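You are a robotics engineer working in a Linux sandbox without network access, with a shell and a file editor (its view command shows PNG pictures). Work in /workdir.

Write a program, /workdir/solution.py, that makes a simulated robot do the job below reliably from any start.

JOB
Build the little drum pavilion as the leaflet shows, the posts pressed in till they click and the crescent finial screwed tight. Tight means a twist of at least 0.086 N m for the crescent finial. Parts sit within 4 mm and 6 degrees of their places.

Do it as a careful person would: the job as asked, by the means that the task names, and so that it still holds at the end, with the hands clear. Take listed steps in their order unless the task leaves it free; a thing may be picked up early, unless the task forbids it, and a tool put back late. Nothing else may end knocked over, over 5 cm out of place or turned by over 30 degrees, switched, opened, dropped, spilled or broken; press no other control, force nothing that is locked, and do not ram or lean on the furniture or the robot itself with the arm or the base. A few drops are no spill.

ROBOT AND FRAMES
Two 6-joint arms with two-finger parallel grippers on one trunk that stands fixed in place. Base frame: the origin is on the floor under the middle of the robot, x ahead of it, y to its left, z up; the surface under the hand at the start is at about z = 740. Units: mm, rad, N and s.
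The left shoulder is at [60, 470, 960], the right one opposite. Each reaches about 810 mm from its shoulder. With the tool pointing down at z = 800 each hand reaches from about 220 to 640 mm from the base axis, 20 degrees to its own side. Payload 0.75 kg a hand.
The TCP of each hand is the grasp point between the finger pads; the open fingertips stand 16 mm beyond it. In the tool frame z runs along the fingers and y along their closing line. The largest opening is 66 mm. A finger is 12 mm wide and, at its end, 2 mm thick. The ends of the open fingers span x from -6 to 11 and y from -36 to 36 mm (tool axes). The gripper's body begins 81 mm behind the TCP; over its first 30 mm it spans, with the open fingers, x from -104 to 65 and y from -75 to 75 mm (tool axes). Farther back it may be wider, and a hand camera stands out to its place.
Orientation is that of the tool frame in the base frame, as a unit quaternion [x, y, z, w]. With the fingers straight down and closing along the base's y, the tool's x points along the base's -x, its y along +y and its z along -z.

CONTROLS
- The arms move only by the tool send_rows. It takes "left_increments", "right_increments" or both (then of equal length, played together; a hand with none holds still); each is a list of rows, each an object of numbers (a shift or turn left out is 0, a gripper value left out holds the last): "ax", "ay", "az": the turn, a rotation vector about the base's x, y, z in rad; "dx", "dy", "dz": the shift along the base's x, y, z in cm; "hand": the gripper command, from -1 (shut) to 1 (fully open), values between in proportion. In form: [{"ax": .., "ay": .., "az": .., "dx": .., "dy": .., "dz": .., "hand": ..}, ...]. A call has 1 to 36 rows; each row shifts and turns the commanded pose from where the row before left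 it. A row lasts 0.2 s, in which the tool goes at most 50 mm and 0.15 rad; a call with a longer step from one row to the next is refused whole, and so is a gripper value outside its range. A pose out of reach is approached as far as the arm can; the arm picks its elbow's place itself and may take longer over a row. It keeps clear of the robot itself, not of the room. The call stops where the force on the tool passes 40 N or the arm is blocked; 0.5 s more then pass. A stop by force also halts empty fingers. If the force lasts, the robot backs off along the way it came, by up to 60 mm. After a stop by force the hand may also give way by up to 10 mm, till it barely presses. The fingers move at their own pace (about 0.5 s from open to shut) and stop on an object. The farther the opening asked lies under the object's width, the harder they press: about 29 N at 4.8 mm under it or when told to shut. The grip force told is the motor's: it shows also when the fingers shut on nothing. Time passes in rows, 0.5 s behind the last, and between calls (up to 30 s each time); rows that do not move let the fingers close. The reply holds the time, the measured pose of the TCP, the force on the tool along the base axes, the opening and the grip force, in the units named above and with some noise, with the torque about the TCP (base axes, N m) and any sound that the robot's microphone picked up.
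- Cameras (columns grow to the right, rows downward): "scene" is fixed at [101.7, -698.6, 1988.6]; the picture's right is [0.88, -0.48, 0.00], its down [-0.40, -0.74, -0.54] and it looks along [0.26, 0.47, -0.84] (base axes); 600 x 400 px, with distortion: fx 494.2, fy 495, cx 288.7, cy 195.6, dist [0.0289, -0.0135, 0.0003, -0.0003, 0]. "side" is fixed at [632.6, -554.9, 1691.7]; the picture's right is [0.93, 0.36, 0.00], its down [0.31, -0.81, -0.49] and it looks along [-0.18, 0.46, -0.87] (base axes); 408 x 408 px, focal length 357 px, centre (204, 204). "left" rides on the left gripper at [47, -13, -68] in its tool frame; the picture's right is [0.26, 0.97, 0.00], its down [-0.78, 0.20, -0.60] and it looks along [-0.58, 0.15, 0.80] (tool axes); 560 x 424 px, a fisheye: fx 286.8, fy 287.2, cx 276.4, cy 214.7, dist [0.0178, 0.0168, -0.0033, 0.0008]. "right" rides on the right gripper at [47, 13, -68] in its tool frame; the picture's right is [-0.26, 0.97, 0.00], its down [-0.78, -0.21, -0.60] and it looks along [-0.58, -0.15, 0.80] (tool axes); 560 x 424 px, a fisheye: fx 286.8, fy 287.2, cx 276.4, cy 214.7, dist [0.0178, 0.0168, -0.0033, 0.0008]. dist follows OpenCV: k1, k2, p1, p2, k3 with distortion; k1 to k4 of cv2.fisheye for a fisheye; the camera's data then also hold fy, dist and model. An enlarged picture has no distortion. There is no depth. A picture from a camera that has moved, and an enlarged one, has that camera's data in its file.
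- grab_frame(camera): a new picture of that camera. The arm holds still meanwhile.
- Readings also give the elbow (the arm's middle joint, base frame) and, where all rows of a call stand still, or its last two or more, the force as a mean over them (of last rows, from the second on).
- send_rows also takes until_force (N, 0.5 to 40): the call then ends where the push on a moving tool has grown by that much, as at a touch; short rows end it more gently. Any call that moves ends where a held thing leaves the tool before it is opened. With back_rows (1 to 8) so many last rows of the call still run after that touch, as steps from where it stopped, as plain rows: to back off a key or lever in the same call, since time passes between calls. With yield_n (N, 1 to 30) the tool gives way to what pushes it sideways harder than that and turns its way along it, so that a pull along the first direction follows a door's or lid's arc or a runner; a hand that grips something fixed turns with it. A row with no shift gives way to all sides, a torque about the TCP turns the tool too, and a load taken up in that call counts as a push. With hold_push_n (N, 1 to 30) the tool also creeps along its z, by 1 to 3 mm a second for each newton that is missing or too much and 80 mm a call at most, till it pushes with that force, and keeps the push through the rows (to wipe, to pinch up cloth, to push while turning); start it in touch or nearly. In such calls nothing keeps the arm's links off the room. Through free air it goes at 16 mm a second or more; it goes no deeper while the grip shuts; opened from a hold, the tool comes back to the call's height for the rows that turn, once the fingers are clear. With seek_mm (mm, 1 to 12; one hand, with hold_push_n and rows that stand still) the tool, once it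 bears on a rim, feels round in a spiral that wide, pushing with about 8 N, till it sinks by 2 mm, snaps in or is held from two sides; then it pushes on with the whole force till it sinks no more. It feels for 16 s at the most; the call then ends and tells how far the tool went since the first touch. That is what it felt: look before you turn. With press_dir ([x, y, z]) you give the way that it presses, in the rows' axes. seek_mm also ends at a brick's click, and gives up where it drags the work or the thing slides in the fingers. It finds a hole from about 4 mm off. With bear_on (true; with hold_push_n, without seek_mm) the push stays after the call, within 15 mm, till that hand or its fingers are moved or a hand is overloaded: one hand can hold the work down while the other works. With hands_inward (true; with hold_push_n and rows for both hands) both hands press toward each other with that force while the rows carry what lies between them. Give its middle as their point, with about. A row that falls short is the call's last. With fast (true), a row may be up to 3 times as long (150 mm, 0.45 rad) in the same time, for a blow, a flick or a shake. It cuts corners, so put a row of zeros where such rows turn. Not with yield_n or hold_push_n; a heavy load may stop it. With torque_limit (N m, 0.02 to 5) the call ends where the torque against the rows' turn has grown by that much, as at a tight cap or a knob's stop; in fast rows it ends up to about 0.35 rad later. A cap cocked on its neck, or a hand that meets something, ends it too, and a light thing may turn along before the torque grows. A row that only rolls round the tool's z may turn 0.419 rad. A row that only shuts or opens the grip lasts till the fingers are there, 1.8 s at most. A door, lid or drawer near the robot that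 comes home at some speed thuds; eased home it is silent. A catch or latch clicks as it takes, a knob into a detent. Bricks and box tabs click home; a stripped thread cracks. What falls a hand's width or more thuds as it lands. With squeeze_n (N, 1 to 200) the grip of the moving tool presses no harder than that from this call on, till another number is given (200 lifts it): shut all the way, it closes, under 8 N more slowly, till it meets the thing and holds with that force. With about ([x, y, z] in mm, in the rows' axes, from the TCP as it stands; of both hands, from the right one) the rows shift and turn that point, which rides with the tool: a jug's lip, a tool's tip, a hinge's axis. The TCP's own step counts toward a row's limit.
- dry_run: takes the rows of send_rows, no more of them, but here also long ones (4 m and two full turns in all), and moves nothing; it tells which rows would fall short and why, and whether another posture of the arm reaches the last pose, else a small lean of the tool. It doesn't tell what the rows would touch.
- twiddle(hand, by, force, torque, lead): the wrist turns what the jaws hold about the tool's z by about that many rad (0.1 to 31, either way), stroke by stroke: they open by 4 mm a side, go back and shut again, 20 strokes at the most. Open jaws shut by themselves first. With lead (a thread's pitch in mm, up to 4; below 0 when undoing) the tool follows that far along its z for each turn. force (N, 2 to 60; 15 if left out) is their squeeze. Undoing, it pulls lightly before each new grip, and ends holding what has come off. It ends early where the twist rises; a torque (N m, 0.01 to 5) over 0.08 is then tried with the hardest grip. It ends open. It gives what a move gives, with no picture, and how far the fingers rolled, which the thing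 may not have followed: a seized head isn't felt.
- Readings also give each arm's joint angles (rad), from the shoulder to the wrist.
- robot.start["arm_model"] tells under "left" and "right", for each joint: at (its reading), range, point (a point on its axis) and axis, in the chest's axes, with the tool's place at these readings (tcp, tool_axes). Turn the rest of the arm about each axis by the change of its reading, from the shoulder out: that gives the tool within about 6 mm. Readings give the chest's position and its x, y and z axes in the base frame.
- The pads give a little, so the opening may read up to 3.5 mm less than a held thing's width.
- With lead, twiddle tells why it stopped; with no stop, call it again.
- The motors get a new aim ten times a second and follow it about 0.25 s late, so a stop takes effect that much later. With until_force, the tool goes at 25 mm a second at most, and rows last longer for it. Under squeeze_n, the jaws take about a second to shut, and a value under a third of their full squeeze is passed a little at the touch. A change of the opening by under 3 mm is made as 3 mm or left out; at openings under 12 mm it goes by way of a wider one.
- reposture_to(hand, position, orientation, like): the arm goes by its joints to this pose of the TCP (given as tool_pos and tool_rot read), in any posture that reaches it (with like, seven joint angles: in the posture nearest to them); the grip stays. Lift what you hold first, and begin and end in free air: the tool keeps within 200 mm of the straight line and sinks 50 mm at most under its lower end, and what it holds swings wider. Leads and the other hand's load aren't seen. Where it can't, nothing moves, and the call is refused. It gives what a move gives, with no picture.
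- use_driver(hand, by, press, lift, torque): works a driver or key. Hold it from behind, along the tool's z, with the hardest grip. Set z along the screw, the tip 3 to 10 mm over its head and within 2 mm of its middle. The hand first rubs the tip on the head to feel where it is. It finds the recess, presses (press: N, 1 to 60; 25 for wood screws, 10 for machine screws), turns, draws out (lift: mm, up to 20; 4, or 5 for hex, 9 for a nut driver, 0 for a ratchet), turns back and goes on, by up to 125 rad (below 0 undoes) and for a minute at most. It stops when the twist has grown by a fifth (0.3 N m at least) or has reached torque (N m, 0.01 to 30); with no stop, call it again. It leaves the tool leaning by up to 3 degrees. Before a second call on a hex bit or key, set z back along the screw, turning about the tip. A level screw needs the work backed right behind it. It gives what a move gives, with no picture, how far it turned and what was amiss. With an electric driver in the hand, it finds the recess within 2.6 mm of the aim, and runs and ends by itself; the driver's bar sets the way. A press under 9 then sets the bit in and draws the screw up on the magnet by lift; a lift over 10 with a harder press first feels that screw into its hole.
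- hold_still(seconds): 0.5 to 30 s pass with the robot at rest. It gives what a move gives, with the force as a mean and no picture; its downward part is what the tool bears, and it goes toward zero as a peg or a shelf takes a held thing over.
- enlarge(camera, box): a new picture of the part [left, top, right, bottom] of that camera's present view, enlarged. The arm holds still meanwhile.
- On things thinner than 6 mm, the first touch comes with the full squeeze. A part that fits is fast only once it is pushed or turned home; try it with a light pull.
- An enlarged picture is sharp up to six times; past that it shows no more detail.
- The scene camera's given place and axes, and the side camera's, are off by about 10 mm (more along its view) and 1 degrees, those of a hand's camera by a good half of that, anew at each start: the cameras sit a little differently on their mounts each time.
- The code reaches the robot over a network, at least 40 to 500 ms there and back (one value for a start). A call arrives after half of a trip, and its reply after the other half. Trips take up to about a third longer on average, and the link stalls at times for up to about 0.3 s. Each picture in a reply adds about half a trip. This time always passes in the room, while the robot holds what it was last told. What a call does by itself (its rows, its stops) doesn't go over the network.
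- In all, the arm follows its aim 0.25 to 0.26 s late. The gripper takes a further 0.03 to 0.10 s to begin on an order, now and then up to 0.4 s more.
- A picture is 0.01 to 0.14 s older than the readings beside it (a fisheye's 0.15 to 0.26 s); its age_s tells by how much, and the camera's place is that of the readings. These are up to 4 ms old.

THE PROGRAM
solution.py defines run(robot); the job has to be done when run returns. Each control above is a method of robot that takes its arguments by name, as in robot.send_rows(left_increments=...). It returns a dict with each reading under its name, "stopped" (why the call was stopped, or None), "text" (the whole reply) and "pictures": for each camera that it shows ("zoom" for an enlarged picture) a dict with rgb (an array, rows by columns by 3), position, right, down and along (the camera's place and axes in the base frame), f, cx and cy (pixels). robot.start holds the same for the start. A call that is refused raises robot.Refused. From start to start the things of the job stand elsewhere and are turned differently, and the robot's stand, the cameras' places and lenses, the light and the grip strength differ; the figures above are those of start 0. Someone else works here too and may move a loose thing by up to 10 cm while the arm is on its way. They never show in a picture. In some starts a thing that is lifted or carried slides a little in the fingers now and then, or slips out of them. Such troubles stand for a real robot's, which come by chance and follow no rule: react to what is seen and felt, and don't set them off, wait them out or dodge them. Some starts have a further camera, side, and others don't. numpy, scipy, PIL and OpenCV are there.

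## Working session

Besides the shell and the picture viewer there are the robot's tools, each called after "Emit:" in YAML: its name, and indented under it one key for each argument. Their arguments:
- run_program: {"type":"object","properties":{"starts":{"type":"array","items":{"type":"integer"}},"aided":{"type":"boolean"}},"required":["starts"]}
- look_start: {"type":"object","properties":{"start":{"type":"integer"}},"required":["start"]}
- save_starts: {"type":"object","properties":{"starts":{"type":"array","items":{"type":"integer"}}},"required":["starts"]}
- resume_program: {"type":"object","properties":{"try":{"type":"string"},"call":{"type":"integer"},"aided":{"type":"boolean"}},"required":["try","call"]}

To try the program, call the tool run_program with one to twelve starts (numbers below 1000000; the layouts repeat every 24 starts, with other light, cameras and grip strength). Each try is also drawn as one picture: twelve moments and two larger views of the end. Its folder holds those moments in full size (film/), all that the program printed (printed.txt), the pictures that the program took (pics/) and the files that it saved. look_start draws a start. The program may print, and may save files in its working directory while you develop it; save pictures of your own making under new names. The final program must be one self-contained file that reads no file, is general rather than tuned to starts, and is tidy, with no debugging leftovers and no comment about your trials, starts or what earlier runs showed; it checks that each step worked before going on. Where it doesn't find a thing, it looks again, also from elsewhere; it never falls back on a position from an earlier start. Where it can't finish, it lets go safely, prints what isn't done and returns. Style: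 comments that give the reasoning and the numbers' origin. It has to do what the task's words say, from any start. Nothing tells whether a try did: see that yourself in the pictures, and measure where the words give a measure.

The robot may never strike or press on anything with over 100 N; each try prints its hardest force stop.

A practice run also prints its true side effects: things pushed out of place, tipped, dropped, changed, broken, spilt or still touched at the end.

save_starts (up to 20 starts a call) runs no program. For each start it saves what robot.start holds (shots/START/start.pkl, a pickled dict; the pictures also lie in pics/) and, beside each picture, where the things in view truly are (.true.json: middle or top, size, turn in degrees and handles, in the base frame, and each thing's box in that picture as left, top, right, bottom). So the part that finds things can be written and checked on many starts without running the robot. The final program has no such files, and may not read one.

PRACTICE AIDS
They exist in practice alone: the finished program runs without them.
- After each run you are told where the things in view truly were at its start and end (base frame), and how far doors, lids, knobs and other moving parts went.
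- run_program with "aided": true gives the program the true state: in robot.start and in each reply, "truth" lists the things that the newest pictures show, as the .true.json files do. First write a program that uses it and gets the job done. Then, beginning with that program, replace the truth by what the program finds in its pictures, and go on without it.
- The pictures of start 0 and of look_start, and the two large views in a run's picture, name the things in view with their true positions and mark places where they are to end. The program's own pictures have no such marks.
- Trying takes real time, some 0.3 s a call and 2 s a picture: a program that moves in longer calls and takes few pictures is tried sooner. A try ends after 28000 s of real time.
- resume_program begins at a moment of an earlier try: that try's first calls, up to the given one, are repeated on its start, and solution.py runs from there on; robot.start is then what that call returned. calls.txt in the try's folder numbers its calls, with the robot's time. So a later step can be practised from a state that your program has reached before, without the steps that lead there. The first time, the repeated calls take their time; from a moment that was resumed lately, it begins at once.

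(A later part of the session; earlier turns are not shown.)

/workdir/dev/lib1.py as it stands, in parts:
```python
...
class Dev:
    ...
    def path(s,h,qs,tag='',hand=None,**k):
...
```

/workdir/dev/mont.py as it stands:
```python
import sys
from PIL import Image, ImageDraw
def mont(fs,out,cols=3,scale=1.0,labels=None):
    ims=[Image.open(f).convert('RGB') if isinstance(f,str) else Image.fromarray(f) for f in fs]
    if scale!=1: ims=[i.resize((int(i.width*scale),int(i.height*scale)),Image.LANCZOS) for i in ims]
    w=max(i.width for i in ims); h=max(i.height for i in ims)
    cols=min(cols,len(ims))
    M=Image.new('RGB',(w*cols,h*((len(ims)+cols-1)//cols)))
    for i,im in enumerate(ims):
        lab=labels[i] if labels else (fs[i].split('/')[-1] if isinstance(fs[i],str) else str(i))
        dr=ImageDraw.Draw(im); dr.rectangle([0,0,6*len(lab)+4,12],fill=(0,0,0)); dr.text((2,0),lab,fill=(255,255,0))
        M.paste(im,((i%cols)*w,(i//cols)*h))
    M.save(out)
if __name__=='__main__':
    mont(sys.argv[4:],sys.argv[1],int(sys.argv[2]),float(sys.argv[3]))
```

Emit:
run_program:
  starts: [2,9]
  aided: true

```text
start 2: the program ran to its end; ended at 398 s after 165 calls; force stops 0; side effects: none; picture: runs/004_start2/film.png
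truly, at the start (base frame, mm): drum stand base middle [443.0, 46.0, 753.0], turned -11.0 degrees; drum cradle middle [485.0, 380.0, 783.0], turned -94.0 degrees; drum cradle middle [481.0, 320.0, 783.0], turned -94.0 degrees; little drum middle [371.0, 362.0, 774.0], turned -94.0 degrees; front plaque middle [359.0, 243.0, 768.0], turned -94.0 degrees; drum beater middle [477.0, 255.0, 785.0], turned -94.0 degrees; drum beater middle [474.0, 205.0, 785.0], turned -94.0 degrees; roof beam middle [353.0, -217.0, 754.0], turned -107.0 degrees; roof beam middle [399.0, -249.0, 754.0], turned -94.0 degrees; little roof middle [562.0, -260.0, 794.0], turned -94.0 degrees; little dome middle [455.0, -202.0, 761.0], turned -94.0 degrees; dark post middle [583.0, 379.0, 819.0], turned -94.0 degrees; dark post middle [579.0, 324.0, 819.0], turned -94.0 degrees; dark post middle [576.0, 269.0, 819.0], turned -94.0 degrees; dark post middle [572.0, 214.0, 819.0], turned -94.0 degrees; crescent finial middle [448.0, -302.0, 765.0], turned 86.0 degrees
truly, at the end (base frame, mm): drum stand base middle [443.0, 46.0, 753.0], turned -11.0 degrees; drum cradle middle [485.0, 380.0, 783.0], turned -94.0 degrees; drum cradle middle [481.0, 320.0, 783.0], turned -94.0 degrees; little drum middle [371.0, 362.0, 774.0], turned -94.0 degrees; front plaque middle [359.0, 243.0, 768.0], turned -94.0 degrees; drum beater middle [477.0, 255.0, 785.0], turned -94.0 degrees; drum beater middle [474.0, 205.0, 785.0], turned -94.0 degrees; roof beam middle [353.0, -217.0, 754.0], turned -107.0 degrees; roof beam middle [399.0, -249.0, 754.0], turned -94.0 degrees; little roof middle [562.0, -260.0, 794.0], turned -94.0 degrees; little dome middle [455.0, -202.0, 761.0], turned -94.0 degrees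; dark post middle [583.0, 379.0, 819.0], turned -94.0 degrees; dark post middle [579.0, 324.0, 819.0], turned -94.0 degrees; dark post middle [576.0, 269.0, 819.0], turned -94.0 degrees; dark post middle [572.0, 214.0, 819.0], turned -94.0 degrees; crescent finial middle [448.0, -302.0, 765.0], turned 86.0 degrees
   5.7] F [3.5, -1.9, 0.7] M [-0.02, -0.16, -0.02] o 66.0 0.1  []
no ik base
104 base right t255.5 [393.2  -0.8 872.6] err [-2.9  -5.1  -0.54] F [-4.4, -6.3, 1.8] M [-0.12, 0.02, 0.01] o 66.0 0.0  []
107 base right t260.9 [346.6 -55.9 862.6] err [-0.89 -3.76 -7.53] F [4.1, 5.9, -2.4] M [-0.11, 0.04, 0.02] o 66.0 0.1  []
110 base right t269.0 [327.2  30.7 871. ] err [-1.61 -4.92 -1.06] F [-2.2, -8.5, 1.0] M [0.13, 0.03, 0.02] o 66.0 0.1  []
114 base right t279.9 [430.  -71.3 860.4] err [ -3.39  -3.04 -11.66] F [7.1, 5.6, -2.6] M [-0.12, 0.1, 0.08] o 66.0 0.1  []
no ik base
117 base right t286.4 [445.9 -13.4 901.7] err [-1.47 -3.21 -1.4 ] F [-2.6, -3.9, 0.2] M [-0.06, 0.11, 0.0] o 66.0 0.3  []
no ik base
120 base right t292.6 [ 346.2  -26.9 1034. ] err [  2.31   1.91 -13.74] F [4.8, 8.3, 0.9] M [0.13, -0.03, 0.02] o 66.0 0.2  []
123 roof right t296.3 [ 490.5 -261.1 1025.2] err [ 1.96  0.8  -7.7 ] F [10.1, 4.6, 2.1] M [0.06, 0.02, -0.01] o 66.0 0.0  []
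128 roof right t316.1 [ 442.5 -295.5  869.7] err [-1.24 -1.21 -1.73] F [4.7, 2.5, -3.8] M [0.08, -0.04, -0.08] o 66.0 0.1  []
132 dome right t330.9 [ 402.5 -227.8  855.1] err [-4.08 -4.07  2.4 ] F [-3.4, -2.2, 0.3] M [0.09, -0.15, 0.04] o 66.0 0.0  []
no ik dome
no ik finial
136 finial right t341.5 [ 329.7 -224.8  857.6] err [-0.06 -0.32  6.97] F [0.2, 0.3, 2.5] M [0.16, 0.04, 0.03] o 66.0 0.1  []
140 finial right t352.1 [ 419.4 -305.9  849.3] err [-7.03 -2.62 -4.37] F [-0.1, -0.2, -2.8] M [-0.07, 0.03, 0.04] o 66.0 0.1  []
143 beam right t354.3 [ 369.3 -256.7  866.5] err [-4.43 -4.35 -5.5 ] F [0.2, -0.1, -3.5] M [0.01, -0.15, 0.04] o 66.0 0.1  []
147 beam right t364.7 [ 346.4 -319.9  853.8] err [-2.54  0.81  2.8 ] F [5.7, 1.5, -1.1] M [0.03, 0.08, 0.1] o 66.0 0.0  []
151 go right t380.4 [ 448.    -1.7 1017.1] err [-2.  -1.7 -2.9] F [-3.5, -6.8, -1.5] M [0.14, 0.02, 0.09] o 66.0 0.0  []
152 hand right t381.3 [ 448.1   -1.7 1017.2] err [-1.9 -1.7 -2.8] F [-4.0, -7.1, -1.0] M [0.14, -0.01, 0.06] o 66.0 0.1  []
155 hand right t383.1 [ 448.8   -1.7 1017.6] err [-1.2 -1.7 -2.4] F [-3.5, -5.0, -1.0] M [0.03, 0.05, -0.03] o 39.9 0.0  []
158 hand right t385.0 [ 449.1   -1.1 1018.3] err [-0.9 -1.1 -1.7] F [-1.9, -3.9, -0.1] M [0.15, -0.04, 0.08] o 20.1 0.1  []
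161 hand right t386.9 [ 448.9   -1.6 1017.5] err [-1.1 -1.6 -2.5] F [-2.8, -4.9, -1.0] M [0.07, -0.07, 0.06] o 0.0 23.8  []
165 go right t398.1 [ 281.4 -399.7 1054.6] err [1.4 0.3 4.6] F [4.7, 1.2, 2.0] M [-0.03, -0.14, 0.0] o 66.0 0.1  []
real 419.07654070854187

start 9: the program ran to its end; ended at 374 s after 156 calls; force stops 0; side effects: none; picture: runs/004_start9/film.png
truly, at the start (base frame, mm): drum stand base middle [488.0, -42.0, 753.0], turned -91.0 degrees; drum cradle middle [530.0, 340.0, 783.0], turned -87.0 degrees; drum cradle middle [533.0, 280.0, 783.0], turned -87.0 degrees; little drum middle [419.0, 309.0, 774.0], turned -87.0 degrees; front plaque middle [420.0, 189.0, 768.0], turned -87.0 degrees; drum beater middle [536.0, 215.0, 785.0], turned -87.0 degrees; drum beater middle [539.0, 165.0, 785.0], turned -87.0 degrees; roof beam middle [355.0, -251.0, 754.0], turned 94.0 degrees; roof beam middle [404.0, -335.0, 754.0], turned -88.0 degrees; little roof middle [567.0, -331.0, 794.0], turned -88.0 degrees; little dome middle [449.0, -220.0, 761.0], turned -47.0 degrees; dark post middle [627.0, 350.0, 819.0], turned -87.0 degrees; dark post middle [630.0, 295.0, 819.0], turned -87.0 degrees; dark post middle [633.0, 240.0, 819.0], turned -87.0 degrees; dark post middle [635.0, 185.0, 819.0], turned -87.0 degrees; crescent finial middle [458.0, -348.0, 765.0], turned -13.0 degrees
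truly, at the end (base frame, mm): drum stand base middle [488.0, -42.0, 753.0], turned -91.0 degrees; drum cradle middle [530.0, 340.0, 783.0], turned -87.0 degrees; drum cradle middle [533.0, 280.0, 783.0], turned -87.0 degrees; little drum middle [419.0, 309.0, 774.0], turned -87.0 degrees; front plaque middle [420.0, 189.0, 768.0], turned -87.0 degrees; drum beater middle [536.0, 215.0, 785.0], turned -87.0 degrees; drum beater middle [539.0, 165.0, 785.0], turned -87.0 degrees; roof beam middle [355.0, -251.0, 754.0], turned 94.0 degrees; roof beam middle [404.0, -335.0, 754.0], turned -88.0 degrees; little roof middle [567.0, -331.0, 794.0], turned -88.0 degrees; little dome middle [449.0, -220.0, 761.0], turned -47.0 degrees; dark post middle [627.0, 350.0, 819.0], turned -87.0 degrees; dark post middle [630.0, 295.0, 819.0], turned -87.0 degrees; dark post middle [633.0, 240.0, 819.0], turned -87.0 degrees; dark post middle [635.0, 185.0, 819.0], turned -87.0 degrees; crescent finial middle [458.0, -348.0, 765.0], turned -13.0 degrees
81  -2.21 -11.94] F [6.2, 7.0, -2.2] M [-0.12, 0.07, -0.02] o 66.0 0.1  []
93 base right t220.1 [ 377.6 -129.5  864. ] err [-1.55 -4.39 -6.13] F [4.8, 4.2, -1.9] M [-0.09, 0.14, -0.05] o 66.0 0.0  []
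96 base right t228.1 [371.1 -40.6 872.2] err [-2.42 -5.05  0.14] F [-2.0, -5.7, -0.4] M [0.13, 0.02, 0.04] o 66.0 0.1  []
100 base right t239.3 [ 457.7 -155.5  863.2] err [-4.07 -1.88 -8.86] F [6.2, 2.8, -2.1] M [-0.05, -0.08, 0.01] o 66.0 0.1  []
104 base right t252.3 [452.7 -27.6 907.5] err [-1.08 -3.71 -1.09] F [-5.7, -7.3, -1.3] M [0.19, -0.09, 0.01] o 66.0 0.1  []
108 base right t262.2 [480.3 -99.5 889. ] err [ -3.8   -1.28 -14.1 ] F [5.8, 4.9, -0.7] M [0.06, -0.02, 0.0] o 66.0 0.0  []
no ik base
111 base right t268.5 [ 381.  -101.  1036.2] err [  1.99   0.5  -11.54] F [4.0, 4.2, -1.7] M [0.17, -0.1, 0.02] o 66.0 0.1  []
114 roof right t272.0 [ 496.3 -323.1 1026. ] err [ 2.4   0.36 -6.9 ] F [8.6, 2.7, 1.6] M [0.03, -0.13, -0.02] o 66.0 0.1  []
119 roof right t291.2 [ 443.  -350.9  871.1] err [-2.32 -1.06 -0.33] F [4.2, 1.9, -3.0] M [0.06, -0.1, -0.02] o 66.0 0.0  []
123 dome right t306.3 [ 396.3 -245.   855.3] err [-3.76 -4.48  2.6 ] F [-3.6, -1.9, 1.5] M [-0.03, -0.07, 0.05] o 66.0 0.1  []
no ik dome
no ik finial
127 finial right t316.8 [ 347.4 -259.3  856.8] err [-1.69 -1.46  6.17] F [0.0, -0.8, 1.9] M [0.15, 0.09, 0.06] o 66.0 0.1  []
131 finial right t327.2 [ 428.1 -349.5  848.3] err [-8.32 -2.62 -5.37] F [-0.3, -0.2, -2.5] M [-0.06, 0.12, 0.04] o 66.0 0.0  []
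134 beam right t329.7 [ 377.7 -335.5  871.6] err [-0.87 -2.34 -0.4 ] F [5.5, 1.2, -2.9] M [0.06, -0.16, 0.01] o 66.0 0.0  []
138 beam right t339.9 [ 337.3 -394.8  854.6] err [-3.17  0.3   3.6 ] F [4.9, -1.1, -1.1] M [0.06, 0.13, 0.12] o 66.0 0.1  []
142 go right t356.5 [ 448.2   -4.3 1017.3] err [-1.8 -4.3 -2.7] F [-3.2, -6.4, -0.8] M [0.16, -0.06, 0.07] o 66.0 0.0  []
143 hand right t357.4 [ 448.2   -3.9 1017.4] err [-1.8 -3.9 -2.6] F [-3.3, -7.1, -2.7] M [0.17, -0.06, 0.08] o 66.0 0.0  []
146 hand right t359.2 [ 448.4   -3.8 1017.7] err [-1.6 -3.8 -2.3] F [-4.5, -4.7, -0.6] M [0.02, 0.08, -0.04] o 40.0 0.1  []
149 hand right t360.9 [ 449.6   -3.9 1018.7] err [-0.4 -3.9 -1.3] F [-0.9, -2.6, 0.1] M [-0.01, 0.06, -0.05] o 20.0 0.0  []
152 hand right t362.6 [ 449.1   -3.5 1018.3] err [-0.9 -3.5 -1.7] F [-2.4, -3.7, -0.5] M [0.01, -0.08, 0.05] o 0.0 25.8  []
156 go right t373.7 [ 280.8 -399.5 1054.6] err [0.8 0.5 4.6] F [4.2, 1.0, 1.1] M [-0.03, -0.18, -0.01] o 66.0 0.0  []
real 388.53053736686707
```

```bash
cd /workdir; ls runs; grep -h 'no ik\|real' runs/*/printed.txt
```

```text
002_start1
003_start2
004_start2
004_start9
no ik base
no ik base
no ik base
no ik dome
no ik finial
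real 419.07654070854187
no ik base
no ik base
no ik base
no ik base
no ik base
no ik dome
no ik finial
real 388.53053736686707
```

```bash
cd /workdir && cat > dev/sel.py <<'E'
import sys,pickle; sys.path.insert(0,'dev')
from mont import mont
run,out,cols,scale=sys.argv[1:5]
L=[e[3] for e in pickle.load(open(f'runs/{run}/log.pkl','rb')) if e[0]=='pic']
sel=[p for p in L if (p['box'] is not None and p['tag'] in sys.argv[5:]) or str(p['n']) in sys.argv[5:]]
mont([p['rgb'] for p in sel],out,int(cols),float(scale),[f"{p['n']} {p['tag']}" for p in sel])
E
python3 dev/sel.py 004_start2 tmp/a.png 3 1 post cradle beater plaque drum; python3 dev/sel.py 004_start2 tmp/b.png 3 1 roof dome finial beam;  python3 dev/sel.py 004_start2 tmp/c.png 4 .8 hand
```

```text
(no output)
```

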